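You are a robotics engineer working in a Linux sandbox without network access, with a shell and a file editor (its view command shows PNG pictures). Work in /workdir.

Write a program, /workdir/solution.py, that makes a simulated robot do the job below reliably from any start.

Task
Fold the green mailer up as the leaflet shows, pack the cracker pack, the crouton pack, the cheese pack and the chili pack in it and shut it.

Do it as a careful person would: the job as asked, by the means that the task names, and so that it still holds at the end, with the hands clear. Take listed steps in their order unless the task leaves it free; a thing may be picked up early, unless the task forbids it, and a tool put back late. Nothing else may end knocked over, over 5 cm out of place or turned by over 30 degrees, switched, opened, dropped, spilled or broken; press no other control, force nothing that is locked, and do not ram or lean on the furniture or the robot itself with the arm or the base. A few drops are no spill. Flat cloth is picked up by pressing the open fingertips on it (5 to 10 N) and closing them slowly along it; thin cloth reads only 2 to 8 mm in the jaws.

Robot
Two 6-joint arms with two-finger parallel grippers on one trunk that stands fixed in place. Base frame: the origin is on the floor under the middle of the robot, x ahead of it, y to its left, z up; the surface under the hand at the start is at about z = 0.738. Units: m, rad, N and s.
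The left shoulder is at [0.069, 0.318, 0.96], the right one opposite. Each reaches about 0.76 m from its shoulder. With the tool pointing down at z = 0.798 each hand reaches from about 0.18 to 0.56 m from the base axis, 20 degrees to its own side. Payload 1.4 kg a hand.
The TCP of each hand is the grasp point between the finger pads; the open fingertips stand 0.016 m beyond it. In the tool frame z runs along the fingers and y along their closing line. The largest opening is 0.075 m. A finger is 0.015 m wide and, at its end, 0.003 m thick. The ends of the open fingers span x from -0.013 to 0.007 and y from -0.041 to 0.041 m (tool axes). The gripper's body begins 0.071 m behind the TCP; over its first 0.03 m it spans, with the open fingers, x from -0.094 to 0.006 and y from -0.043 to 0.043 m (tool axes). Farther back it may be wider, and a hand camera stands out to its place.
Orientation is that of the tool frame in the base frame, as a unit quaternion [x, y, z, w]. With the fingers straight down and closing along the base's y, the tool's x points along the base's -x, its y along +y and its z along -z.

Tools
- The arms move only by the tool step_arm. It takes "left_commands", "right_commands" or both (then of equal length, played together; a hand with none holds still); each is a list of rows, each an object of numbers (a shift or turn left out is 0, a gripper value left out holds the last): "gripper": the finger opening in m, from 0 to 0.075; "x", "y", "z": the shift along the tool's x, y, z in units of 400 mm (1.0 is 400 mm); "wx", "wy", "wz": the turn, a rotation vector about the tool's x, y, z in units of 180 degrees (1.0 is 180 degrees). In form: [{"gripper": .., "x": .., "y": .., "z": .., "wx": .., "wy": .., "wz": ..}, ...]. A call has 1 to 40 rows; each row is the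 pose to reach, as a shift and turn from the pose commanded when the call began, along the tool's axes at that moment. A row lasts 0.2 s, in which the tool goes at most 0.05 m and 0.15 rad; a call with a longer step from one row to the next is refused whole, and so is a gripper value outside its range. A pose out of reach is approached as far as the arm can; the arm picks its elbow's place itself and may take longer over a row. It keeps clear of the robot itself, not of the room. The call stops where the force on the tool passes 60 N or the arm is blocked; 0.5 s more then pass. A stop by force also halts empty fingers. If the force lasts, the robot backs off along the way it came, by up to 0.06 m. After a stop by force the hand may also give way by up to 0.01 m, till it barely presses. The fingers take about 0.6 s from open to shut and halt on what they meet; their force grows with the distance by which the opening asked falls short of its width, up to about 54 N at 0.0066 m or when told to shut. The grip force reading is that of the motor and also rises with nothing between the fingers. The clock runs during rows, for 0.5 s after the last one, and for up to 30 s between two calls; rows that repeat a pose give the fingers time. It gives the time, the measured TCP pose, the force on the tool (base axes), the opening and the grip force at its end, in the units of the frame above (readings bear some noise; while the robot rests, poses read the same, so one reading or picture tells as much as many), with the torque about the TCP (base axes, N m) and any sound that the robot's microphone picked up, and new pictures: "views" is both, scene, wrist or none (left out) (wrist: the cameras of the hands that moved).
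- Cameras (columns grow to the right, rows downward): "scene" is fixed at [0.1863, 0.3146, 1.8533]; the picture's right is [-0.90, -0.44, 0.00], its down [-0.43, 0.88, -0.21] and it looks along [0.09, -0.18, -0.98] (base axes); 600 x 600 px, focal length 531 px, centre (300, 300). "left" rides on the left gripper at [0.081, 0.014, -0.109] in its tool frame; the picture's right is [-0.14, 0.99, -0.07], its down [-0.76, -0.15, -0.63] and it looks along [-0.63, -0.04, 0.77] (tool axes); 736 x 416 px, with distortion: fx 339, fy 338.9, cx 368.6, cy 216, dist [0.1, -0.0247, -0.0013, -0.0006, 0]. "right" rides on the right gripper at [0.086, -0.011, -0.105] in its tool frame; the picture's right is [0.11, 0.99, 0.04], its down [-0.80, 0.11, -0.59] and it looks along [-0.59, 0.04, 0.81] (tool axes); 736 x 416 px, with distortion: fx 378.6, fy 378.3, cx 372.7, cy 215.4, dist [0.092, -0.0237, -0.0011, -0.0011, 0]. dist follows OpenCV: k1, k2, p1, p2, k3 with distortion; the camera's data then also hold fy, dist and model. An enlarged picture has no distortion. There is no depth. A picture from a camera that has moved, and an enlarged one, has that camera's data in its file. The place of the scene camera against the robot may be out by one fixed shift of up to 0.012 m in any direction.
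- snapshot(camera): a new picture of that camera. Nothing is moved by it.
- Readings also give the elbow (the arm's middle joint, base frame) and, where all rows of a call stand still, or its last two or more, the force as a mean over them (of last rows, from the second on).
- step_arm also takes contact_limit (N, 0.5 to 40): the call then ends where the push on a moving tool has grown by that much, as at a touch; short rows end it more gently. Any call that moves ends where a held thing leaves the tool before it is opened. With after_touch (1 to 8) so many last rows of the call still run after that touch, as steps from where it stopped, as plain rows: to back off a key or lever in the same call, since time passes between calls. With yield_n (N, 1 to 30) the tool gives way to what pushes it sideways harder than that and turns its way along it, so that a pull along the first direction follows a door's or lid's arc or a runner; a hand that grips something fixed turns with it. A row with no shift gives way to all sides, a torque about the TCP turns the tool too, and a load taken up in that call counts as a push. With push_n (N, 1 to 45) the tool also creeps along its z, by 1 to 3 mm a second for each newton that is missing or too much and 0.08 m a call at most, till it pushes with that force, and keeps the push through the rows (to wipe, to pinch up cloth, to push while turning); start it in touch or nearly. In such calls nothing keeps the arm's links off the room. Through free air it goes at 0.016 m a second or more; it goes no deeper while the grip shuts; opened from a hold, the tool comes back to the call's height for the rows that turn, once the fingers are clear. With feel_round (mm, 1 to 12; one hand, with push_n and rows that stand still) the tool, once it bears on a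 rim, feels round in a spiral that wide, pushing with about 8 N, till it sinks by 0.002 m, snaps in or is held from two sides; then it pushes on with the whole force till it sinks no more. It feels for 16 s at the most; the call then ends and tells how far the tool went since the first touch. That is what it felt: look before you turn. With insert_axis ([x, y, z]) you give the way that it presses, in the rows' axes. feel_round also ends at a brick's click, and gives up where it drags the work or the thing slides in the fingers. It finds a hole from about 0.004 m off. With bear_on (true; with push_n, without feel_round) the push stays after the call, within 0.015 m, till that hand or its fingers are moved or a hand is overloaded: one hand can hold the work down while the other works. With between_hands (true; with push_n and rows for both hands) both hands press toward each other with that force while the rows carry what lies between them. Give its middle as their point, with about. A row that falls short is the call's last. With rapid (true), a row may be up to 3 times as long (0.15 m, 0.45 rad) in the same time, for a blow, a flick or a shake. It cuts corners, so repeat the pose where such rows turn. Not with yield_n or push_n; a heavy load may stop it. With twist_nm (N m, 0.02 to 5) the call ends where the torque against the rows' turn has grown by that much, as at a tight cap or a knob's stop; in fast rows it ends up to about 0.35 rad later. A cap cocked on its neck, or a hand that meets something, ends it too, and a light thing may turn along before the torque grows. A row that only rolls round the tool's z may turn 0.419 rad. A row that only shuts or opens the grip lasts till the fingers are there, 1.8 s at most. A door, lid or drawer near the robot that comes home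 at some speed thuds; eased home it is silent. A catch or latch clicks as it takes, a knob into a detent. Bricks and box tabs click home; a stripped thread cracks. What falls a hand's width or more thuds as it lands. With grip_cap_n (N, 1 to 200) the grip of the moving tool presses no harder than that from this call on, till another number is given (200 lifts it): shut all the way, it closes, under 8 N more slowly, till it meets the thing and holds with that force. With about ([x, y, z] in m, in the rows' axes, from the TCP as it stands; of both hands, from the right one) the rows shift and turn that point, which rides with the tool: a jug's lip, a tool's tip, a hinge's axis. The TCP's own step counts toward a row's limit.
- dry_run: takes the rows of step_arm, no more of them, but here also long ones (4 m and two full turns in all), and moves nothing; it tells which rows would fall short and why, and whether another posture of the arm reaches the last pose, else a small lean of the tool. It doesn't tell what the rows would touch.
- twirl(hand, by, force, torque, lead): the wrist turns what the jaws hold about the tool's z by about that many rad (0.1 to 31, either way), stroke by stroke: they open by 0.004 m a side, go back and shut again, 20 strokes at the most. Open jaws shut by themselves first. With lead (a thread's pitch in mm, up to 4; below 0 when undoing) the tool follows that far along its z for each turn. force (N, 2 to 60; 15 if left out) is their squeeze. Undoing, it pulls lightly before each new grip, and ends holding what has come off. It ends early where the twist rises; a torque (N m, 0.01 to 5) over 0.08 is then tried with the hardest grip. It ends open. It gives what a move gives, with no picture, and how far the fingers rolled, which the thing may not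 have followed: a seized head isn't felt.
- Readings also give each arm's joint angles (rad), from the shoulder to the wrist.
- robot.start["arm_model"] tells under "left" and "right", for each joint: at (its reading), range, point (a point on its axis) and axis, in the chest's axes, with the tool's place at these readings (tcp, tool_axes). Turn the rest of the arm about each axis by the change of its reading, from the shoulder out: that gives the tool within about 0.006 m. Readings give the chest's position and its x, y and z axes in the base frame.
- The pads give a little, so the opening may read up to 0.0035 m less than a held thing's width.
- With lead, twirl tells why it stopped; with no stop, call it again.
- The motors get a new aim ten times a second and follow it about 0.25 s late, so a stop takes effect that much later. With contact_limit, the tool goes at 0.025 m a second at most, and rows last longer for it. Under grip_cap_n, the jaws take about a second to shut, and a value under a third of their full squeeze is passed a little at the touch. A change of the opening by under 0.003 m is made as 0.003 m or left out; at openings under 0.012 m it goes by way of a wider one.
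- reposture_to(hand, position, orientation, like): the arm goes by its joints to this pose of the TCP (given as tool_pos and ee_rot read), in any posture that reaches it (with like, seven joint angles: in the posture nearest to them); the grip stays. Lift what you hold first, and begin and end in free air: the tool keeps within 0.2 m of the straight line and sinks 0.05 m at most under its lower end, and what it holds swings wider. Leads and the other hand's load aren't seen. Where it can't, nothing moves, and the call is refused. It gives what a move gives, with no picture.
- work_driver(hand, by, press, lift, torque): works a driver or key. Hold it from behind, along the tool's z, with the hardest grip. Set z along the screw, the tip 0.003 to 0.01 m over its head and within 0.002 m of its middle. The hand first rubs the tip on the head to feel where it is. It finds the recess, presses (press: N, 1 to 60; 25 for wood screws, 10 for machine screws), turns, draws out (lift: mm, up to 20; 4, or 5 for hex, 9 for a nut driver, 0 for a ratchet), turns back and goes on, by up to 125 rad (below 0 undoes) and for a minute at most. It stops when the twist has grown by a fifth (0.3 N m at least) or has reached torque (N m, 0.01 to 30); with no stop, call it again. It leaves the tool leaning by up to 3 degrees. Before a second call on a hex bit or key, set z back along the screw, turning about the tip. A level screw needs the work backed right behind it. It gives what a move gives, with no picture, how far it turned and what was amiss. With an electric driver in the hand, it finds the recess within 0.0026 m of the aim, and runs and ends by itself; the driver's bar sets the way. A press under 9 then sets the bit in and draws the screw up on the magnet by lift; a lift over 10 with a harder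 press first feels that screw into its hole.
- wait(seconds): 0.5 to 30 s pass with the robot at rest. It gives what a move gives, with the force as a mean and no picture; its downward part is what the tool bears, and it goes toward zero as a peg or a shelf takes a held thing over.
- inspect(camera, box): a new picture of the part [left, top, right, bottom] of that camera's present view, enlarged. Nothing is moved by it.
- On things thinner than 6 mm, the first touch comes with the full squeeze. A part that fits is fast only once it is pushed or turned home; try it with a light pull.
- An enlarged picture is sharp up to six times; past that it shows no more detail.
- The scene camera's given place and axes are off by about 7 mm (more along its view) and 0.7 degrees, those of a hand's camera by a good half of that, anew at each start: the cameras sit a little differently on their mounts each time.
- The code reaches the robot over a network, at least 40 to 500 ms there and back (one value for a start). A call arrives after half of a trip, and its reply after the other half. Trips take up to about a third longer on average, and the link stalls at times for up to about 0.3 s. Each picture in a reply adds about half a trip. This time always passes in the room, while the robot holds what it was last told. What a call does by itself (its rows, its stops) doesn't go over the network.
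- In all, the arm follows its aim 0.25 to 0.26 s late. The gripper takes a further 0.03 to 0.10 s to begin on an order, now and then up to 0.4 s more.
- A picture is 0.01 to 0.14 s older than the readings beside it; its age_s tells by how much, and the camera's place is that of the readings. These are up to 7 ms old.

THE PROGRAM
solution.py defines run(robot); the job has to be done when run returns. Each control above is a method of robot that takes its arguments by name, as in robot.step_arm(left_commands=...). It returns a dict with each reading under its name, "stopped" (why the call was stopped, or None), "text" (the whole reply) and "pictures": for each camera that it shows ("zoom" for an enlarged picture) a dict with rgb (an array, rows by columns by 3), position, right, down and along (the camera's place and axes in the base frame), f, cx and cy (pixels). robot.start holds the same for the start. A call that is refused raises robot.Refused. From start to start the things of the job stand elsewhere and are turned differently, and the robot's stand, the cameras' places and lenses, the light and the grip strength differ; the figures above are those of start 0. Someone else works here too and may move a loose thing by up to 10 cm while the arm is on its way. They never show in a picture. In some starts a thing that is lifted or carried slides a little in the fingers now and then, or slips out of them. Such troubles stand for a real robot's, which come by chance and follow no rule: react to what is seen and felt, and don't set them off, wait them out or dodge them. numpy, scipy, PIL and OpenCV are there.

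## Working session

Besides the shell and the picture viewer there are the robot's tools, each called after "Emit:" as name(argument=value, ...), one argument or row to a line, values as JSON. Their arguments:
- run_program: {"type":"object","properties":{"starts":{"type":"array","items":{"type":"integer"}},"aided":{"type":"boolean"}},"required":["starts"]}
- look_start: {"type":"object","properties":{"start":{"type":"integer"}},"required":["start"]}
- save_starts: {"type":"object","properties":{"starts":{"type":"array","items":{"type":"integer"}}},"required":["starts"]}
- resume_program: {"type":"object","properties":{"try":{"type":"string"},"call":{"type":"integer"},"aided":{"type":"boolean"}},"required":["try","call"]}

Start 0 reads:
t: 0.0
left_tool_pos: [0.1865, 0.6283, 0.95]
left_ee_rot: [-0.001, 1.0, 0.005, -0.003]
left_ft_force: [-0.8, -0.2, -0.2]
left_torque: [-0.01, -0.01, 0.0]
left_width: 0.075
left_grasp_force: 0.0
left_joint angles: [-1.087, 0.374, 0.0, 1.501, 1.26, 1.581, -1.086]
left_elbow: [0.1139, 0.4028, 1.206]
right_tool_pos: [0.3169, -0.3484, 0.9453]
right_ee_rot: [0.001, 1.0, -0.005, -0.001]
right_ft_force: [-1.1, 0.4, 0.4]
right_torque: [0.0, 0.0, 0.03]
right_width: 0.075
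right_grasp_force: 0.1
right_joint angles: [-0.154, 0.134, 0.0, 1.82, 1.187, 1.581, -0.152]
right_elbow: [0.1139, -0.3079, 1.222]
chest position: [-0.0001, 0.0001, 0.9601]
chest axes: [[1.0, -0.0002, 0.0], [0.0002, 1.0, 0.0], [0.0, 0.0, 1.0]]
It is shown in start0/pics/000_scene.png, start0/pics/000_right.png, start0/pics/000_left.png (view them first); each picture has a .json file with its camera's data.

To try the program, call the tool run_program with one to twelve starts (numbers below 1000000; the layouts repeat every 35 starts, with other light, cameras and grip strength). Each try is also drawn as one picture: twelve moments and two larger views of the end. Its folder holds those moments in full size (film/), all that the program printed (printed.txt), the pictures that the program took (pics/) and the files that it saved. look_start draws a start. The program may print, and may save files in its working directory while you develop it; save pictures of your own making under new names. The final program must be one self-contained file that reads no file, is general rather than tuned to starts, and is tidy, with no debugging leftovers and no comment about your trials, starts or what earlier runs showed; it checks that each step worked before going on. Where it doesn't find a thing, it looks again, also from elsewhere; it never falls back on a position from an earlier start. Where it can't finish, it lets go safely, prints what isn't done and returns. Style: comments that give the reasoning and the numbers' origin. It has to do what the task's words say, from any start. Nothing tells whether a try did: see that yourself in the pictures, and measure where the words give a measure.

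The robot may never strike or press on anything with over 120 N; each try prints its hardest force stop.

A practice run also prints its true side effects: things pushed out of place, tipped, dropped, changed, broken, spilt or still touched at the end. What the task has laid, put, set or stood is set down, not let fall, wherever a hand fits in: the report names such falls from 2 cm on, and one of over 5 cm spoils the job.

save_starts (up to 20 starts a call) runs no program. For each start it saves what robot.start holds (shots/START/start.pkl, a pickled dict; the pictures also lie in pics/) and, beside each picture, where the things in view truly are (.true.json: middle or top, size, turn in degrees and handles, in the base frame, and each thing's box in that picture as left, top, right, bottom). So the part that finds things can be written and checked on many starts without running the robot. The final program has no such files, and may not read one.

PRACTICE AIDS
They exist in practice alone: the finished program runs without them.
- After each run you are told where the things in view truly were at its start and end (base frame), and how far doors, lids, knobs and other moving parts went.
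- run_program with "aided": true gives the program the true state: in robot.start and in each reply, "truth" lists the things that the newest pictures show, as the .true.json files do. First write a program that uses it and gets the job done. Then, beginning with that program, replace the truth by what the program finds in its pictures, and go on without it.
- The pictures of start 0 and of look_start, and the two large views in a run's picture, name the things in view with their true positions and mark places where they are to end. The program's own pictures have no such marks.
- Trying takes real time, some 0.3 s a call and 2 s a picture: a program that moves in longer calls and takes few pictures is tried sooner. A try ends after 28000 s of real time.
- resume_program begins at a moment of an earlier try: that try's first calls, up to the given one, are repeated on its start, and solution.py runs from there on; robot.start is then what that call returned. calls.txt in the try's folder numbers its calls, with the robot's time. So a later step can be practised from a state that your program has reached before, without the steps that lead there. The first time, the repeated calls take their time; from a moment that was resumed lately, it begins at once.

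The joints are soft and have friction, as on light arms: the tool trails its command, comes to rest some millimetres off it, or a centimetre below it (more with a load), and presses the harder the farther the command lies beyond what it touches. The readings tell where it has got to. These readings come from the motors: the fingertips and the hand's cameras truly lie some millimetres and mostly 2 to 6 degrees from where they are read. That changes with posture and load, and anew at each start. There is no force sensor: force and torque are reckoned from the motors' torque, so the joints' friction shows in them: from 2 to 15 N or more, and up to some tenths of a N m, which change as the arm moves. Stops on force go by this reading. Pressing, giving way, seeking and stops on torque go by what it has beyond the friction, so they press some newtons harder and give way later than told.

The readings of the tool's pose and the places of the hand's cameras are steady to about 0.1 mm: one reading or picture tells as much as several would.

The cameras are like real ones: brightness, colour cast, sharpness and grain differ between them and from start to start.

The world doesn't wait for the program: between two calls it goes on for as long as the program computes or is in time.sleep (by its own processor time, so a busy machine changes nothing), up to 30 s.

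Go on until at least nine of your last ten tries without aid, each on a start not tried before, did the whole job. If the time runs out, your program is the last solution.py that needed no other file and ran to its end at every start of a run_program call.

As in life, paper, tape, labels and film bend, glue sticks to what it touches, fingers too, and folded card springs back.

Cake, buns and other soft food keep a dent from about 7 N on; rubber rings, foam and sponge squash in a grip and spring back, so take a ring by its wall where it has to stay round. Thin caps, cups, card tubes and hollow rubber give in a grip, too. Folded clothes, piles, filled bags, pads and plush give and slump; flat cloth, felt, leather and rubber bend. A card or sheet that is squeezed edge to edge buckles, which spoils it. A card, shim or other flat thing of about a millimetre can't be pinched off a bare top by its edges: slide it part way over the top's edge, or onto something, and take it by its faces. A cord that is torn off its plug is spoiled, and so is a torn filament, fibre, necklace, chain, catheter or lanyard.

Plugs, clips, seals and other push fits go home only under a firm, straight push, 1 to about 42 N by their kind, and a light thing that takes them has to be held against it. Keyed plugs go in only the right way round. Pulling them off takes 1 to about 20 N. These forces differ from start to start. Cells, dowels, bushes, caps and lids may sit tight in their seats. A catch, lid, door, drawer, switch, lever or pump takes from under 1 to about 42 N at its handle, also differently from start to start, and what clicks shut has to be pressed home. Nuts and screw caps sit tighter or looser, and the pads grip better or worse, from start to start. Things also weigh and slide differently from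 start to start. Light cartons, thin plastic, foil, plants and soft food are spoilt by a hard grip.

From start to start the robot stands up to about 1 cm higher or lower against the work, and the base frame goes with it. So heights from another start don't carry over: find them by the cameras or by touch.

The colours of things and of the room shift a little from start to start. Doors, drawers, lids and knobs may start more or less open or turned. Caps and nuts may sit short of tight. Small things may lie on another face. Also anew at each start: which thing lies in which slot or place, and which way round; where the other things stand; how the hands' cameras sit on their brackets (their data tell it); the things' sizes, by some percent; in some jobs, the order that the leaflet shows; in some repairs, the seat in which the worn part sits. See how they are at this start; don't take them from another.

```bash
cd /workdir && ls -laR . | head -50 && cat start0/pics/*.json
```

```text
.:
total 16
drwxr-xr-x  4 agent agent 4096 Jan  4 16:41 .
drwxr-xr-x 22 root  root  4096 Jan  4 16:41 ..
drwxr-xr-x  2 agent agent 4096 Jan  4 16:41 pics
drwxr-xr-x  3 agent agent 4096 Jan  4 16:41 start0

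./pics:
total 8
drwxr-xr-x 2 agent agent 4096 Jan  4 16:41 .
drwxr-xr-x 4 agent agent 4096 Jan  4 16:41 ..

./start0:
total 12
drwxr-xr-x 3 agent agent 4096 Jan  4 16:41 .
drwxr-xr-x 4 agent agent 4096 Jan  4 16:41 ..
drwxr-xr-x 2 agent agent 4096 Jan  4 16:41 pics

./start0/pics:
total 1332
drwxr-xr-x 2 agent agent   4096 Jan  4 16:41 .
drwxr-xr-x 3 agent agent   4096 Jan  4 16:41 ..
-rw-r--r-- 1 agent agent    274 Jan  1  1970 000_left.json
-rw-r--r-- 1 agent agent 373897 Jan  1  1970 000_left.png
-rw-r--r-- 1 agent agent    275 Jan  1  1970 000_right.json
-rw-r--r-- 1 agent agent 406491 Jan  1  1970 000_right.png
-rw-r--r-- 1 agent agent    197 Jan  1  1970 000_scene.json
-rw-r--r-- 1 agent agent 553541 Jan  1  1970 000_scene.png
{"position": [0.1051, 0.642, 1.0593], "right": [0.1405, 0.9868, 0.0806], "down": [0.7637, -0.1599, 0.6254], "along": [0.6301, -0.0264, -0.776], "f": 339.0, "cx": 368.6, "cy": 216.0, "fy": 338.9, "dist": [0.1, -0.0247, -0.0013, -0.0006, 0], "model": "radial", "age_s": 0.023}{"position": [0.2307, -0.3587, 1.0512], "right": [-0.114, 0.9923, -0.0471], "down": [0.8007, 0.12, 0.587], "along": [0.5882, 0.0292, -0.8082], "f": 378.6, "cx": 372.7, "cy": 215.4, "fy": 378.3, "dist": [0.092, -0.0237, -0.0011, -0.0011, 0], "model": "radial", "age_s": 0.033}{"position": [0.1863, 0.3146, 1.8533], "right": [-0.897, -0.4421, 0.0], "down": [-0.4326, 0.8777, -0.2062], "along": [0.0912, -0.185, -0.9785], "f": 530.7, "cx": 300.0, "cy": 300.0, "age_s": 0.019}
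```

View /workdir/start0/pics/000_scene.png

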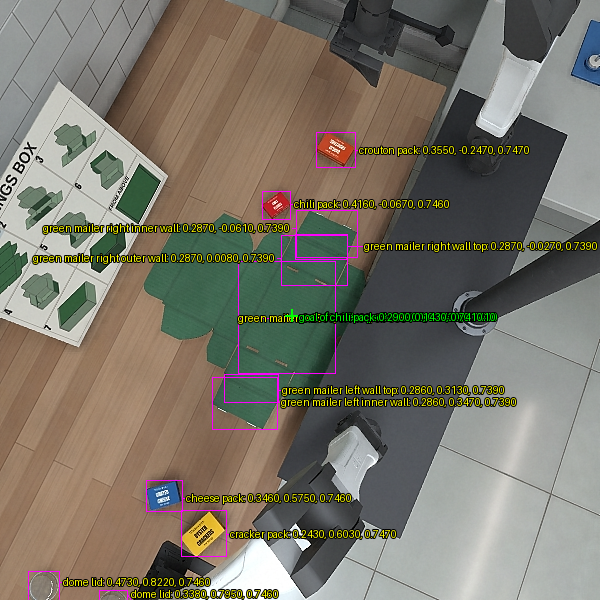

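View /workdir/start0/pics/000_right.png

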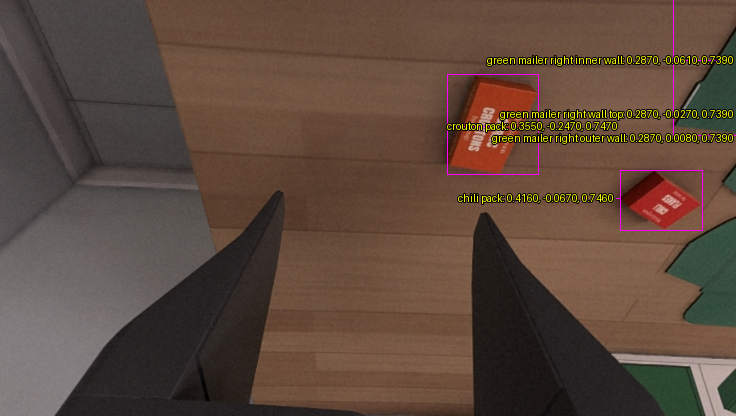

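View /workdir/start0/pics/000_left.png

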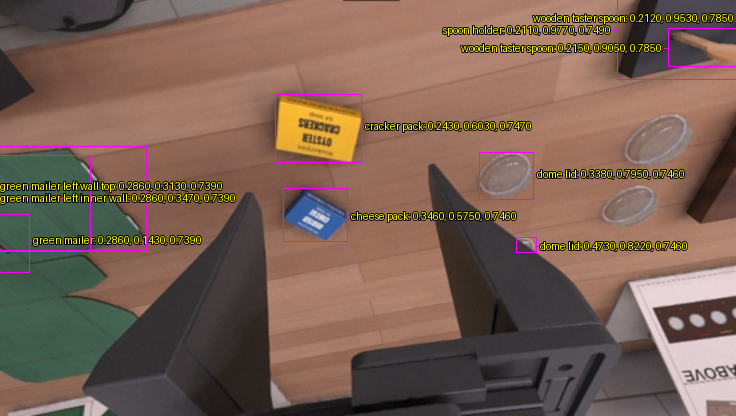

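Emit:
save_starts(
  starts=[0,1,2,3,4,5,6,7,8,9,10,11,12,13,14,15,16,17,18,19],
)

```text
shots/0: start.pkl, pics/000_scene.true.json, pics/000_right.true.json, pics/000_left.true.json
shots/1: start.pkl, pics/000_scene.true.json, pics/000_right.true.json, pics/000_left.true.json
shots/2: start.pkl, pics/000_scene.true.json, pics/000_right.true.json, pics/000_left.true.json
shots/3: start.pkl, pics/000_scene.true.json, pics/000_right.true.json, pics/000_left.true.json
shots/4: start.pkl, pics/000_scene.true.json, pics/000_right.true.json, pics/000_left.true.json
shots/5: start.pkl, pics/000_scene.true.json, pics/000_right.true.json, pics/000_left.true.json
shots/6: start.pkl, pics/000_scene.true.json, pics/000_right.true.json, pics/000_left.true.json
shots/7: start.pkl, pics/000_scene.true.json, pics/000_right.true.json, pics/000_left.true.json
shots/8: start.pkl, pics/000_scene.true.json, pics/000_right.true.json, pics/000_left.true.json
shots/9: start.pkl, pics/000_scene.true.json, pics/000_right.true.json, pics/000_left.true.json
shots/10: start.pkl, pics/000_scene.true.json, pics/000_right.true.json, pics/000_left.true.json
shots/11: start.pkl, pics/000_scene.true.json, pics/000_right.true.json, pics/000_left.true.json
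shots/12: start.pkl, pics/000_scene.true.json, pics/000_right.true.json, pics/000_left.true.json
shots/13: start.pkl, pics/000_scene.true.json, pics/000_right.true.json, pics/000_left.true.json
shots/14: start.pkl, pics/000_scene.true.json, pics/000_right.true.json, pics/000_left.true.json
shots/15: start.pkl, pics/000_scene.true.json, pics/000_right.true.json, pics/000_left.true.json
shots/16: start.pkl, pics/000_scene.true.json, pics/000_right.true.json, pics/000_left.true.json
shots/17: start.pkl, pics/000_scene.true.json, pics/000_right.true.json, pics/000_left.true.json
shots/18: start.pkl, pics/000_scene.true.json, pics/000_right.true.json, pics/000_left.true.json
shots/19: start.pkl, pics/000_scene.true.json, pics/000_right.true.json, pics/000_left.true.json
```

```bash
cd /workdir && ls -R shots | head -40; nproc; free -g; python3 -c "import cv2, scipy, numpy; print(cv2.__version__, scipy.__version__, numpy.__version__)"; pip list 2>/dev/null
```

```text
shots:
0
1
10
11
12
13
14
15
16
17
18
19
2
3
4
5
6
7
8
9

shots/0:
pics
start.pkl

shots/0/pics:
000_left.json
000_left.png
000_left.true.json
000_right.json
000_right.png
000_right.true.json
000_scene.json
000_scene.png
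000_scene.true.json

shots/1:
pics
start.pkl
2
               total        used        free      shared  buff/cache   available
Mem:               3           0           3           0           0           3
Swap:              0           0           0
4.12.0 1.16.1 2.3.5
```

```bash
cd /workdir && cat shots/0/pics/000_scene.true.json; echo; python3 -c "
import pickle,pprint
d=pickle.load(open('shots/0/start.pkl','rb'))
for k,v in d.items():
    if k=='pictures':
        for c,p in v.items(): print(c,{a:(b if a!='rgb' else b.shape) for a,b in p.items()})
    else: print(k); pprint.pprint(v,width=200)
"
```

```text
{"time_s": 0.0, "things": [{"name": "green mailer", "centre": [0.286, 0.143, 0.739], "size": [0.206, 0.128, 0.003], "yaw": -90.0, "tilt": 0, "foot_top_z": [0.738, 0.741], "box": [238, 261, 335, 373]}, {"name": "cracker pack", "centre": [0.243, 0.603, 0.747], "size": [0.073, 0.047, 0.018], "yaw": -112.0, "tilt": 0, "foot_top_z": [0.738, 0.755], "box": [181, 510, 226, 556]}, {"name": "green mailer inside", "top": [0.29, 0.143, 0.741], "size": [0.162, 0.101], "yaw": -90.0}, {"name": "crouton pack", "centre": [0.355, -0.247, 0.747], "size": [0.073, 0.047, 0.018], "yaw": -5.0, "tilt": 0, "foot_top_z": [0.738, 0.755], "box": [316, 132, 355, 167]}, {"name": "cheese pack", "centre": [0.346, 0.575, 0.746], "size": [0.059, 0.041, 0.017], "yaw": -138.0, "tilt": 0, "foot_top_z": [0.738, 0.755], "box": [146, 480, 182, 511]}, {"name": "chili pack", "centre": [0.416, -0.067, 0.746], "size": [0.052, 0.036, 0.017], "yaw": -116.0, "tilt": 0, "foot_top_z": [0.738, 0.755], "box": [262, 191, 290, 219]}, {"name": "dome lid", "centre": [0.338, 0.795, 0.746], "size": [0.056, 0.056, 0.017], "yaw": 132.0, "tilt": 0, "foot_top_z": [0.738, 0.755], "box": [99, 590, 127, 600]}, {"name":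 "wooden taster spoon", "centre": [0.215, 0.905, 0.785], "size": [0.02, 0.003, 0.077], "yaw": -88.0, "tilt": 1, "foot_top_z": [0.747, 0.823]}, {"name": "green mailer right inner wall", "centre": [0.287, -0.061, 0.739], "handles": [[0.287, -0.085, 0.739]], "moves": "turns", "axis": [-1.0, 0.0, 0.0], "pivot": [0.287, -0.03, 0.739], "now": 0.0, "shut_open": [90.0, 0.0], "box": [296, 210, 357, 257]}, {"name": "wooden taster spoon", "centre": [0.212, 0.953, 0.785], "size": [0.02, 0.003, 0.077], "yaw": -88.0, "tilt": 0, "foot_top_z": [0.747, 0.823]}, {"name": "green mailer left inner wall", "centre": [0.286, 0.347, 0.739], "handles": [[0.286, 0.37, 0.739]], "moves": "turns", "axis": [1.0, 0.0, 0.0], "pivot": [0.286, 0.316, 0.739], "now": 0.0, "shut_open": [90.0, 0.0], "box": [212, 377, 277, 429]}, {"name": "green mailer right wall top", "centre": [0.287, -0.027, 0.739], "moves": "turns", "axis": [-1.0, 0.0, 0.0], "pivot": [0.287, -0.023, 0.739], "now": 0.0, "shut_open": [90.0, 0.0], "box": [295, 234, 347, 259]}, {"name": "green mailer left wall top", "centre": [0.286, 0.313, 0.739], "moves": "turns", "axis": [1.0, 0.0, 0.0], "pivot": [0.286, 0.309, 0.739], "now": 0.0, "shut_open": [90.0, 0.0], "box": [224, 374, 278, 402]}, {"name": "spoon holder", "centre": [0.211, 0.977, 0.749], "size": [0.194, 0.058, 0.021], "yaw": -88.0, "tilt": 0, "foot_top_z": [0.738, 0.759]}, {"name": "dome lid", "centre": [0.473, 0.822, 0.746], "size": [0.056, 0.056, 0.017], "yaw": 85.0, "tilt": 0, "foot_top_z": [0.738, 0.755], "box": [28, 571, 59, 600]}, {"name": "green mailer right outer wall", "centre": [0.287, 0.008, 0.739], "moves": "turns", "axis": [-1.0, 0.0, 0.0], "pivot": [0.287, 0.04, 0.739], "now": 0.0, "shut_open": [90.0, 0.0], "box": [281, 235, 347, 285]}]}
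stopped
None
text
('t: 0.0\n'
 'left_tool_pos: [0.1865, 0.6283, 0.95]\n'
 'left_ee_rot: [-0.001, 1.0, 0.005, -0.003]\n'
 'left_ft_force: [-0.8, -0.2, -0.2]\n'
 'left_torque: [-0.01, -0.01, 0.0]\n'
 'left_width: 0.075\n'
 'left_grasp_force: 0.0\n'
 'left_joint angles: [-1.087, 0.374, 0.0, 1.501, 1.26, 1.581, -1.086]\n'
 'left_elbow: [0.1139, 0.4028, 1.206]\n'
 'right_tool_pos: [0.3169, -0.3484, 0.9453]\n'
 'right_ee_rot: [0.001, 1.0, -0.005, -0.001]\n'
 'right_ft_force: [-1.1, 0.4, 0.4]\n'
 'right_torque: [0.0, 0.0, 0.03]\n'
 'right_width: 0.075\n'
 'right_grasp_force: 0.1\n'
 'right_joint angles: [-0.154, 0.134, 0.0, 1.82, 1.187, 1.581, -0.152]\n'
 'right_elbow: [0.1139, -0.3079, 1.222]\n'
 'chest position: [-0.0001, 0.0001, 0.9601]\n'
 'chest axes: [[1.0, -0.0002, 0.0], [0.0002, 1.0, 0.0], [0.0, 0.0, 1.0]]')
t
0.0
left_tool_pos
[0.1865, 0.6283, 0.95]
left_ee_rot
[-0.001, 1.0, 0.005, -0.003]
left_ft_force
[-0.8, -0.2, -0.2]
left_torque
[-0.01, -0.01, 0.0]
left_width
0.075
left_grasp_force
0.0
left_joint angles
[-1.087, 0.374, 0.0, 1.501, 1.26, 1.581, -1.086]
left_elbow
[0.1139, 0.4028, 1.206]
right_tool_pos
[0.3169, -0.3484, 0.9453]
right_ee_rot
[0.001, 1.0, -0.005, -0.001]
right_ft_force
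[-1.1, 0.4, 0.4]
right_torque
[0.0, 0.0, 0.03]
right_width
0.075
right_grasp_force
0.1
right_joint angles
[-0.154, 0.134, 0.0, 1.82, 1.187, 1.581, -0.152]
right_elbow
[0.1139, -0.3079, 1.222]
chest position
[-0.0001, 0.0001, 0.9601]
chest axes
[[1.0, -0.0002, 0.0], [0.0002, 1.0, 0.0], [0.0, 0.0, 1.0]]
scene {'position': array([0.1863, 0.3146, 1.8533]), 'right': array([-0.897 , -0.4421,  0.    ]), 'down': array([-0.4326,  0.8777, -0.2062]), 'along': array([ 0.0912, -0.185 , -0.9785]), 'f': 530.7, 'cx': 300.0, 'cy': 300.0, 'age_s': 0.019, 'rgb': (600, 600, 3)}
right {'position': array([ 0.2307, -0.3587,  1.0512]), 'right': array([-0.114 ,  0.9923, -0.0471]), 'down': array([0.8007, 0.12  , 0.587 ]), 'along': array([ 0.5882,  0.0292, -0.8082]), 'f': 378.6, 'cx': 372.7, 'cy': 215.4, 'fy': 378.3, 'dist': array([ 0.092 , -0.0237, -0.0011, -0.0011,  0.    ]), 'model': 'radial', 'age_s': 0.033, 'rgb': (416, 736, 3)}
left {'position': array([0.1051, 0.642 , 1.0593]), 'right': array([0.1405, 0.9868, 0.0806]), 'down': array([ 0.7637, -0.1599,  0.6254]), 'along': array([ 0.6301, -0.0264, -0.776 ]), 'f': 339.0, 'cx': 368.6, 'cy': 216.0, 'fy': 338.9, 'dist': array([ 0.1   , -0.0247, -0.0013, -0.0006,  0.    ]), 'model': 'radial', 'age_s': 0.023, 'rgb': (416, 736, 3)}
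arm_model
{'left': {'at': [-1.08804, 0.37402, 0.0, 1.50029, 1.26065, 1.58057, -1.08629],
          'axis': [[0.0, 0.0, -1.0], [-0.8857, 0.4643, 0.0], [0.0, 0.0, 0.0], [-0.8857, 0.4643, 0.0], [-0.8857, 0.4643, 0.0], [0.4643, 0.8857, 0.0067], [0.0056, -0.0105, 0.9999]],
          'point': [[0.06, 0.3, -0.0409], [0.0693, 0.3177, 0.0], [0.0693, 0.3177, 0.0], [0.1141, 0.4031, 0.2458], [0.231, 0.6261, 0.2298], [0.2495, 0.6615, 0.1561], [0.231, 0.6269, 0.1205]],
          'range': [[-2.58309, 3.01942], [-1.53589, 2.05949], [0.0, 0.0], [0.03491, 3.05433], [-1.53589, 1.53589], [0.03491, 3.10669], [-2.05949, 2.05949]],
          'slides': [False, False, False, False, False, False, False],
          'tcp': [0.1862, 0.6282, -0.0102],
          'tool_axes': [[-1.0, -0.0016, 0.0056], [-0.0016, 0.9999, 0.0105], [-0.0056, 0.0105, -0.9999]]},
 'right': {'at': [-0.15394, 0.13369, 0.0, 1.82073, 1.1877, 1.58109, -0.15219],
           'axis': [[0.0, 0.0, 1.0], [0.1534, 0.9882, 0.0], [0.0, 0.0, 0.0], [0.1534, 0.9882, 0.0], [0.1534, 0.9882, 0.0], [-0.9882, 0.1534, 0.0006], [-0.0022, -0.0101, -0.9999]],
           'point': [[0.06, -0.3, -0.0409], [0.0798, -0.303, 0.0], [0.0798, -0.303, 0.0], [0.1145, -0.3084, 0.2616], [0.3612, -0.3467, 0.2256], [0.4002, -0.3528, 0.1515], [0.3611, -0.3471, 0.1163]],
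           'range': [[-2.58309, 3.01942], [-1.53589, 2.05949], [0.0, 0.0], [0.03491, 3.05433], [-1.53589, 1.53589], [0.03491, 3.10669], [-2.05949, 2.05949]],
           'slides': [False, False, False, False, False, False, False],
           'tcp': [0.3168, -0.3484, -0.0146],
           'tool_axes': [[-1.0, 0.0018, 0.0021], [0.0018, 0.9999, -0.0102], [-0.0022, -0.0101, -0.9999]]}}
```

View /workdir/shots/0/pics/000_scene.png

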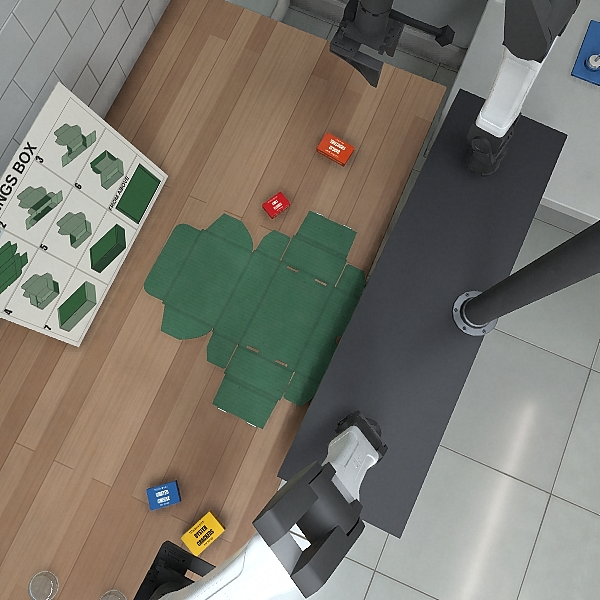

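```bash
cd /workdir && mkdir -p tmp && python3 -c "
import cv2,numpy as np,json
ims=[cv2.imread(f'shots/{i}/pics/000_scene.png') for i in range(20)]
for k in range(0,18,6):
    cv2.imwrite(f'tmp/m{k}.png',np.vstack([np.hstack(ims[k:k+3]),np.hstack(ims[k+3:k+6])]))
for i in range(20):
    t=json.load(open(f'shots/{i}/pics/000_scene.true.json'))['things']
    print('--',i, json.load(open(f'shots/{i}/pics/000_scene.json'))['position'])
    for x in t:
        if x['name'] in('green mailer',) or 'pack' in x['name']: print('  ',x['name'],x['centre'],x['size'],x['yaw'],x['tilt'])
    print('  ',[(x['name'],x['centre'][:2]) for x in t if 'mailer' not in x['name'] and 'pack' not in x['name']])
"
cat > solution.py <<'EOF'
def run(robot):
    for box in ([0,80,170,250],[0,180,170,350],[130,190,380,440],[250,200,370,320],[200,320,320,440],[130,200,280,350]):
        r=robot.inspect(camera='scene',box=box)
        p=r['pictures']['zoom']
        print({k:(v if k!='rgb' else v.shape) for k,v in p.items()})
    print(r['text'])
    print(dir(robot))
EOF
```

```text
-- 0 [0.1863, 0.3146, 1.8533]
   green mailer [0.286, 0.143, 0.739] [0.206, 0.128, 0.003] -90.0 0
   cracker pack [0.243, 0.603, 0.747] [0.073, 0.047, 0.018] -112.0 0
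   crouton pack [0.355, -0.247, 0.747] [0.073, 0.047, 0.018] -5.0 0
   cheese pack [0.346, 0.575, 0.746] [0.059, 0.041, 0.017] -138.0 0
   chili pack [0.416, -0.067, 0.746] [0.052, 0.036, 0.017] -116.0 0
   [('dome lid', [0.338, 0.795]), ('wooden taster spoon', [0.215, 0.905]), ('wooden taster spoon', [0.212, 0.953]), ('spoon holder', [0.211, 0.977]), ('dome lid', [0.473, 0.822])]
-- 1 [-0.0965, 0.7657, 1.2959]
   green mailer [0.351, 0.107, 0.749] [0.206, 0.128, 0.003] -67.0 0
   cracker pack [0.536, -0.257, 0.756] [0.073, 0.047, 0.017] 66.0 0
   crouton pack [0.457, 0.395, 0.756] [0.073, 0.047, 0.017] 153.0 0
   cheese pack [0.299, 0.473, 0.756] [0.065, 0.045, 0.017] -127.0 0
   chili pack [0.622, 0.021, 0.756] [0.052, 0.036, 0.017] 104.0 0
   []
-- 2 [0.2315, 0.9723, 1.1891]
   green mailer [0.499, 0.114, 0.747] [0.206, 0.128, 0.003] 137.0 0
   cracker pack [0.418, 0.458, 0.755] [0.075, 0.048, 0.018] -18.0 0
   crouton pack [0.552, 0.336, 0.755] [0.075, 0.048, 0.018] -85.0 0
   cheese pack [0.576, -0.235, 0.754] [0.06, 0.042, 0.017] -65.0 0
   chili pack [0.322, -0.256, 0.753] [0.057, 0.04, 0.015] -19.0 0
   []
-- 3 [-0.0743, 0.7805, 1.1002]
   green mailer [0.469, 0.107, 0.741] [0.206, 0.128, 0.003] -72.0 0
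   cracker pack [0.674, 0.51, 0.749] [0.075, 0.048, 0.019] 86.0 0
   crouton pack [0.458, 0.436, 0.749] [0.075, 0.048, 0.019] -21.0 0
   cheese pack [0.515, -0.216, 0.748] [0.06, 0.042, 0.018] 59.0 0
   chili pack [0.656, -0.097, 0.747] [0.052, 0.036, 0.015] -171.0 0
   []
-- 4 [0.0829, 1.2372, 1.3562]
   green mailer [0.41, 0.116, 0.737] [0.206, 0.128, 0.003] -57.0 0
   cracker pack [0.313, 0.424, 0.745] [0.077, 0.049, 0.019] -170.0 0
   crouton pack [0.514, 0.482, 0.745] [0.077, 0.049, 0.019] 63.0 0
   cheese pack [0.313, -0.141, 0.745] [0.063, 0.044, 0.018] -96.0 0
   chili pack [0.396, -0.28, 0.744] [0.055, 0.038, 0.016] 52.0 0
   []
-- 5 [0.5288, 0.7953, 1.2419]
   green mailer [0.409, -0.003, 0.748] [0.206, 0.128, 0.003] -145.0 0
   cracker pack [0.459, 0.279, 0.756] [0.078, 0.05, 0.019] -115.0 0
   crouton pack [0.389, -0.349, 0.756] [0.078, 0.05, 0.019] 139.0 0
   cheese pack [0.233, -0.315, 0.755] [0.064, 0.045, 0.017] -144.0 0
   chili pack [0.659, 0.294, 0.754] [0.057, 0.04, 0.015] 107.0 0
   []
-- 6 [0.4088, -0.6241, 1.0497]
   green mailer [0.36, 0.224, 0.745] [0.206, 0.128, 0.003] -65.0 0
   cracker pack [0.341, 0.625, 0.753] [0.078, 0.05, 0.018] -138.0 0
   crouton pack [0.45, -0.117, 0.753] [0.078, 0.05, 0.018] 95.0 0
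   cheese pack [0.394, 0.522, 0.752] [0.061, 0.043, 0.017] 158.0 0
   chili pack [0.35, -0.047, 0.752] [0.054, 0.037, 0.017] -174.0 0
   []
-- 7 [0.43, -1.0099, 1.1537]
   green mailer [0.343, 0.227, 0.733] [0.206, 0.128, 0.003] -67.0 0
   cracker pack [0.202, 0.55, 0.741] [0.072, 0.046, 0.018] 14.0 0
   crouton pack [0.59, -0.014, 0.741] [0.072, 0.046, 0.018] -62.0 0
   cheese pack [0.442, 0.56, 0.741] [0.063, 0.044, 0.018] -60.0 0
   chili pack [0.425, -0.139, 0.739] [0.056, 0.039, 0.015] 126.0 0
   [('wooden taster spoon', [0.124, 0.867]), ('dome lid', [0.213, 0.849])]
-- 8 [0.1262, 1.3333, 1.2635]
   green mailer [0.374, 0.178, 0.75] [0.206, 0.128, 0.003] -50.0 0
   cracker pack [0.361, -0.101, 0.757] [0.075, 0.048, 0.017] 89.0 0
   crouton pack [0.461, 0.555, 0.757] [0.075, 0.048, 0.017] -126.0 0
   cheese pack [0.566, 0.522, 0.757] [0.06, 0.042, 0.018] -176.0 0
   chili pack [0.421, -0.282, 0.757] [0.051, 0.035, 0.017] 89.0 0
   []
-- 9 [0.0897, 0.9181, 1.0727]
   green mailer [0.392, 0.146, 0.733] [0.206, 0.128, 0.003] -101.0 0
   cracker pack [0.268, 0.344, 0.741] [0.072, 0.046, 0.018] 18.0 0
   crouton pack [0.406, -0.169, 0.741] [0.072, 0.046, 0.018] 173.0 0
   cheese pack [0.579, 0.403, 0.74] [0.056, 0.039, 0.016] -174.0 0
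   chili pack [0.298, -0.19, 0.74] [0.059, 0.041, 0.017] 80.0 0
   []
-- 10 [0.263, 0.8447, 1.2435]
   green mailer [0.348, -0.015, 0.739] [0.206, 0.128, 0.003] -67.0 0
   cracker pack [0.349, 0.312, 0.746] [0.073, 0.047, 0.018] -150.0 0
   crouton pack [0.571, -0.16, 0.746] [0.073, 0.047, 0.018] 153.0 0
   cheese pack [0.519, 0.344, 0.746] [0.062, 0.043, 0.018] 127.0 0
   chili pack [0.295, -0.275, 0.745] [0.056, 0.039, 0.015] -155.0 0
   []
-- 11 [0.5004, 0.9052, 1.2375]
   green mailer [0.366, 0.016, 0.745] [0.206, 0.128, 0.003] -122.0 0
   cracker pack [0.679, 0.123, 0.752] [0.076, 0.048, 0.017] 146.0 0
   crouton pack [0.444, -0.319, 0.752] [0.076, 0.048, 0.017] -148.0 0
   cheese pack [0.315, -0.267, 0.753] [0.064, 0.045, 0.018] 27.0 0
   chili pack [0.549, 0.426, 0.752] [0.059, 0.041, 0.017] 119.0 0
   []
-- 12 [-0.0255, 1.6214, 1.3043]
   green mailer [0.404, 0.084, 0.74] [0.206, 0.128, 0.003] -120.0 0
   cracker pack [0.663, 0.166, 0.748] [0.079, 0.051, 0.019] 172.0 0
   crouton pack [0.521, 0.398, 0.748] [0.079, 0.051, 0.019] -82.0 0
   cheese pack [0.423, -0.224, 0.748] [0.063, 0.044, 0.018] 139.0 0
   chili pack [0.326, -0.251, 0.747] [0.057, 0.039, 0.016] 127.0 0
   []
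-- 13 [0.1784, 0.9479, 1.1689]
   green mailer [0.461, 0.229, 0.748] [0.206, 0.128, 0.003] -83.0 0
   cracker pack [0.492, 0.532, 0.757] [0.075, 0.048, 0.019] -97.0 0
   crouton pack [0.641, 0.445, 0.757] [0.075, 0.048, 0.019] -77.0 0
   cheese pack [0.466, -0.106, 0.756] [0.064, 0.045, 0.018] -176.0 0
   chili pack [0.653, -0.073, 0.755] [0.057, 0.04, 0.016] 27.0 0
   []
-- 14 [0.0896, -0.7893, 1.1076]
   green mailer [0.285, 0.151, 0.736] [0.206, 0.128, 0.003] -93.0 0
   cracker pack [0.416, -0.054, 0.743] [0.07, 0.045, 0.017] -130.0 0
   crouton pack [0.522, 0.341, 0.743] [0.07, 0.045, 0.017] -112.0 0
   cheese pack [0.371, -0.203, 0.743] [0.059, 0.041, 0.016] 131.0 0
   chili pack [0.329, 0.488, 0.742] [0.056, 0.038, 0.015] 67.0 0
   []
-- 15 [0.1968, 1.2805, 1.3731]
   green mailer [0.415, 0.097, 0.746] [0.206, 0.128, 0.003] -128.0 0
   cracker pack [0.573, -0.245, 0.753] [0.074, 0.047, 0.017] 128.0 0
   crouton pack [0.438, 0.47, 0.753] [0.074, 0.047, 0.017] 107.0 0
   cheese pack [0.337, -0.187, 0.753] [0.064, 0.045, 0.016] 43.0 0
   chili pack [0.673, 0.383, 0.752] [0.053, 0.037, 0.015] -27.0 0
   []
-- 16 [0.1503, -0.7451, 1.1346]
   green mailer [0.312, 0.136, 0.74] [0.206, 0.128, 0.003] -101.0 0
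   cracker pack [0.366, -0.297, 0.747] [0.071, 0.045, 0.018] -48.0 0
   crouton pack [0.381, 0.626, 0.747] [0.071, 0.045, 0.018] 43.0 0
   cheese pack [0.371, -0.161, 0.747] [0.062, 0.043, 0.017] -171.0 0
   chili pack [0.429, 0.488, 0.746] [0.055, 0.038, 0.016] 34.0 0
   []
-- 17 [0.4783, 1.0578, 1.1293]
   green mailer [0.529, 0.104, 0.742] [0.206, 0.128, 0.003] 45.0 0
   cracker pack [0.594, -0.132, 0.749] [0.078, 0.05, 0.017] -91.0 0
   crouton pack [0.719, 0.445, 0.749] [0.078, 0.05, 0.017] 31.0 0
   cheese pack [0.433, -0.239, 0.749] [0.062, 0.044, 0.016] -99.0 0
   chili pack [0.591, 0.412, 0.749] [0.054, 0.037, 0.016] 70.0 0
   [('wooden taster spoon', [0.513, 0.84])]
-- 18 [0.1029, -0.9594, 1.2377]
   green mailer [0.3, 0.134, 0.746] [0.206, 0.128, 0.003] -110.0 0
   cracker pack [0.409, 0.478, 0.753] [0.074, 0.047, 0.018] -153.0 0
   crouton pack [0.243, 0.411, 0.753] [0.074, 0.047, 0.018] 7.0 0
   cheese pack [0.297, -0.129, 0.752] [0.057, 0.04, 0.016] -26.0 0
   chili pack [0.425, -0.137, 0.753] [0.058, 0.04, 0.017] 80.0 0
   []
-- 19 [0.1614, 0.9089, 1.2691]
   green mailer [0.423, 0.088, 0.738] [0.206, 0.128, 0.003] -97.0 0
   cracker pack [0.495, 0.449, 0.745] [0.078, 0.05, 0.017] -127.0 0
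   crouton pack [0.757, 0.303, 0.745] [0.078, 0.05, 0.017] -55.0 0
   cheese pack [0.506, -0.262, 0.745] [0.061, 0.043, 0.016] -1.0 0
   chili pack [0.355, -0.306, 0.745] [0.059, 0.041, 0.016] 150.0 0
   []
```

Emit:
run_program(
  starts=[0],
  aided=true,
)

```text
start 0: the program ran to its end; ended at 4 s after 6 calls; force stops 0; side effects: none; picture: runs/002_start0/film.png
truly, at the start (base frame, m): green mailer middle [0.286, 0.143, 0.739], turned -90.0 degrees; cracker pack middle [0.243, 0.603, 0.747], turned -112.0 degrees; green mailer inside top [0.29, 0.143, 0.741], turned -90.0 degrees; crouton pack middle [0.355, -0.247, 0.747], turned -5.0 degrees; cheese pack middle [0.346, 0.575, 0.746], turned -138.0 degrees; chili pack middle [0.416, -0.067, 0.746], turned -116.0 degrees; dome lid middle [0.338, 0.795, 0.746], turned 132.0 degrees; wooden taster spoon middle [0.215, 0.905, 0.785], turned -88.0 degrees; green mailer right inner wall middle [0.287, -0.061, 0.739], turned to 0.0 degrees (shut 90.0, open 0.0); wooden taster spoon middle [0.212, 0.953, 0.785], turned -88.0 degrees; green mailer left inner wall middle [0.286, 0.347, 0.739], turned to 0.0 degrees (shut 90.0, open 0.0); green mailer right wall top middle [0.287, -0.027, 0.739], turned to 0.0 degrees (shut 90.0, open 0.0); green mailer left wall top middle [0.286, 0.313, 0.739], turned to 0.0 degrees (shut 90.0, open 0.0); spoon holder middle [0.211, 0.977, 0.749], turned -88.0 degrees; dome lid middle [0.473, 0.822, 0.746], turned 85.0 degrees; green mailer right outer wall middle [0.287, 0.008, 0.739], turned to 0.0 degrees (shut 90.0, open 0.0)
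truly, at the end (base frame, m): green mailer middle [0.286, 0.143, 0.739], turned -90.0 degrees; cracker pack middle [0.243, 0.603, 0.747], turned -112.0 degrees; green mailer inside top [0.29, 0.143, 0.741], turned -90.0 degrees; crouton pack middle [0.355, -0.247, 0.747], turned -5.0 degrees; cheese pack middle [0.346, 0.575, 0.746], turned -138.0 degrees; chili pack middle [0.416, -0.067, 0.746], turned -116.0 degrees; dome lid middle [0.338, 0.795, 0.746], turned 132.0 degrees; wooden taster spoon middle [0.215, 0.905, 0.785], turned -88.0 degrees; green mailer right inner wall middle [0.287, -0.061, 0.739], turned to 0.0 degrees (shut 90.0, open 0.0); wooden taster spoon middle [0.212, 0.953, 0.785], turned -88.0 degrees; green mailer left inner wall middle [0.286, 0.347, 0.739], turned to 0.0 degrees (shut 90.0, open 0.0); green mailer right wall top middle [0.287, -0.027, 0.739], turned to 0.0 degrees (shut 90.0, open 0.0); green mailer left wall top middle [0.286, 0.313, 0.739], turned to 0.0 degrees (shut 90.0, open 0.0); spoon holder middle [0.211, 0.977, 0.749], turned -88.0 degrees; dome lid middle [0.473, 0.822, 0.746], turned 85.0 degrees; green mailer right outer wall middle [0.287, 0.008, 0.739], turned to 0.0 degrees (shut 90.0, open 0.0)
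truly, parts that move: green mailer right inner wall turns from 90 (shut) to 0 (open) degrees: 0 at the start, 0 to 0 on the way, 0 at the end; green mailer left inner wall turns from 90 (shut) to 0 (open) degrees: 0 at the start, 0 to 0 on the way, 0 at the end; green mailer right wall top turns from 90 (shut) to 0 (open) degrees: 0 at the start, 0 to 0 on the way, 0 at the end; green mailer left wall top turns from 90 (shut) to 0 (open) degrees: 0 at the start, 0 to 0 on the way, 0 at the end; green mailer right outer wall turns from 90 (shut) to 0 (open) degrees: 0 at the start, 0 to 0 on the way, 0 at the end
{'position': array([0.1863, 0.3146, 1.8533]), 'right': array([-0.897 , -0.4421,  0.    ]), 'down': array([-0.4326,  0.8777, -0.2062]), 'along': array([ 0.0912, -0.185 , -0.9785]), 'f': 1873.0, 'cx': 1058.8, 'cy': 776.5, 'age_s': 0.035, 'rgb': (600, 600, 3)}
{'position': array([0.1863, 0.3146, 1.8533]), 'right': array([-0.897 , -0.4421,  0.    ]), 'down': array([-0.4326,  0.8777, -0.2062]), 'along': array([ 0.0912, -0.185 , -0.9785]), 'f': 1873.0, 'cx': 1058.8, 'cy': 423.5, 'age_s': 0.021, 'rgb': (600, 600, 3)}
{'position': array([0.1863, 0.3146, 1.8533]), 'right': array([-0.897 , -0.4421,  0.    ]), 'down': array([-0.4326,  0.8777, -0.2062]), 'along': array([ 0.0912, -0.185 , -0.9785]), 'f': 1273.6, 'cx': 408.0, 'cy': 264.0, 'age_s': 0.023, 'rgb': (600, 600, 3)}
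{'position': array([0.1863, 0.3146, 1.8533]), 'right': array([-0.897 , -0.4421,  0.    ]), 'down': array([-0.4326,  0.8777, -0.2062]), 'along': array([ 0.0912, -0.185 , -0.9785]), 'f': 2653.4, 'cx': 250.0, 'cy': 500.0, 'age_s': 0.029, 'rgb': (600, 600, 3)}
{'position': array([0.1863, 0.3146, 1.8533]), 'right': array([-0.897 , -0.4421,  0.    ]), 'down': array([-0.4326,  0.8777, -0.2062]), 'along': array([ 0.0912, -0.185 , -0.9785]), 'f': 2653.4, 'cx': 500.0, 'cy': -100.0, 'age_s': 0.027, 'rgb': (600, 600, 3)}
{'position': array([0.1863, 0.3146, 1.8533]), 'right': array([-0.897 , -0.4421,  0.    ]), 'down': array([-0.4326,  0.8777, -0.2062]), 'along': array([ 0.0912, -0.185 , -0.9785]), 'f': 2122.7, 'cx': 680.0, 'cy': 400.0, 'age_s': 0.043, 'rgb': (600, 600, 3)}
4.00 times; it has an f, cx and cy of its own
['Refused', '__class__', '__copy__', '__deepcopy__', '__delattr__', '__dict__', '__dir__', '__doc__', '__eq__', '__firstlineno__', '__format__', '__ge__', '__getattr__', '__getattribute__', '__getstate__', '__gt__', '__hash__', '__init__', '__init_subclass__', '__le__', '__lt__', '__module__', '__ne__', '__new__', '__reduce__', '__reduce_ex__', '__repr__', '__setattr__', '__sizeof__', '__static_attributes__', '__str__', '__subclasshook__', '__weakref__', '_answer', '_n', 'start']
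```

View /workdir/tmp/m0.png

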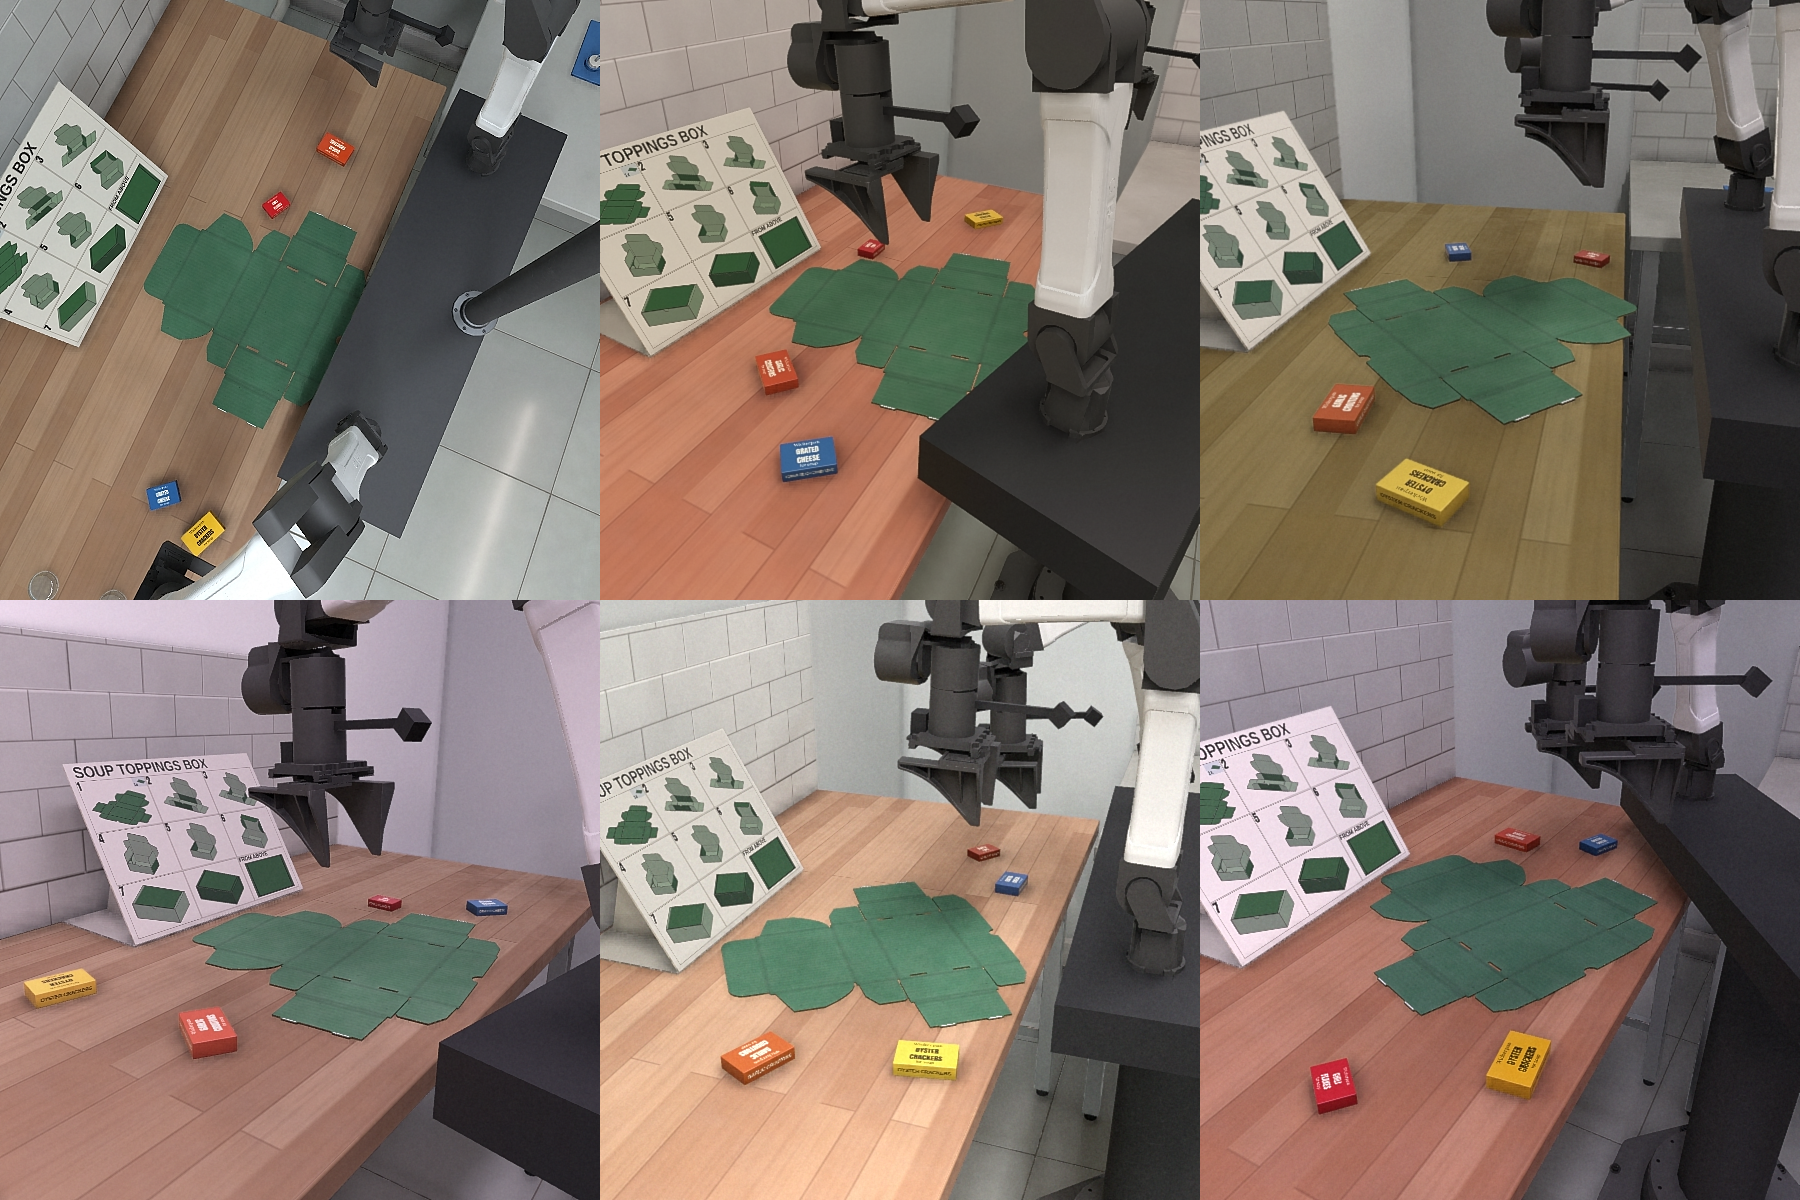

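```bash
cd /workdir && ls -R runs/002_start0; cat runs/002_start0/calls.txt; python3 -c "
import cv2,numpy as np,glob
f=sorted(glob.glob('runs/002_start0/pics/*zoom*.png'));print(f)
ims=[cv2.imread(x) for x in f]
cv2.imwrite('tmp/z.png',np.vstack([np.hstack(ims[:3]),np.hstack(ims[3:6])]))
"
```

```text
runs/002_start0:
calls.txt
film
film.png
pics
printed.txt
solution.py

runs/002_start0/film:
00_0s.png
01_0s.png
02_0s.png
03_0s.png
04_0s.png
05_0s.png
06_4s.png
07_4s.png
08_4s.png
09_4s.png
10_4s.png
11_4s.png

runs/002_start0/pics:
000_left.json
000_left.png
000_right.json
000_right.png
000_scene.json
000_scene.png
001_zoom.json
001_zoom.png
002_zoom.json
002_zoom.png
003_zoom.json
003_zoom.png
004_zoom.json
004_zoom.png
005_zoom.json
005_zoom.png
006_zoom.json
006_zoom.png
1 0.3 s inspect
2 1.0 s inspect
3 1.6 s inspect
4 2.3 s inspect
5 3.1 s inspect
6 3.7 s inspect
['runs/002_start0/pics/001_zoom.png', 'runs/002_start0/pics/002_zoom.png', 'runs/002_start0/pics/003_zoom.png', 'runs/002_start0/pics/004_zoom.png', 'runs/002_start0/pics/005_zoom.png', 'runs/002_start0/pics/006_zoom.png']
```

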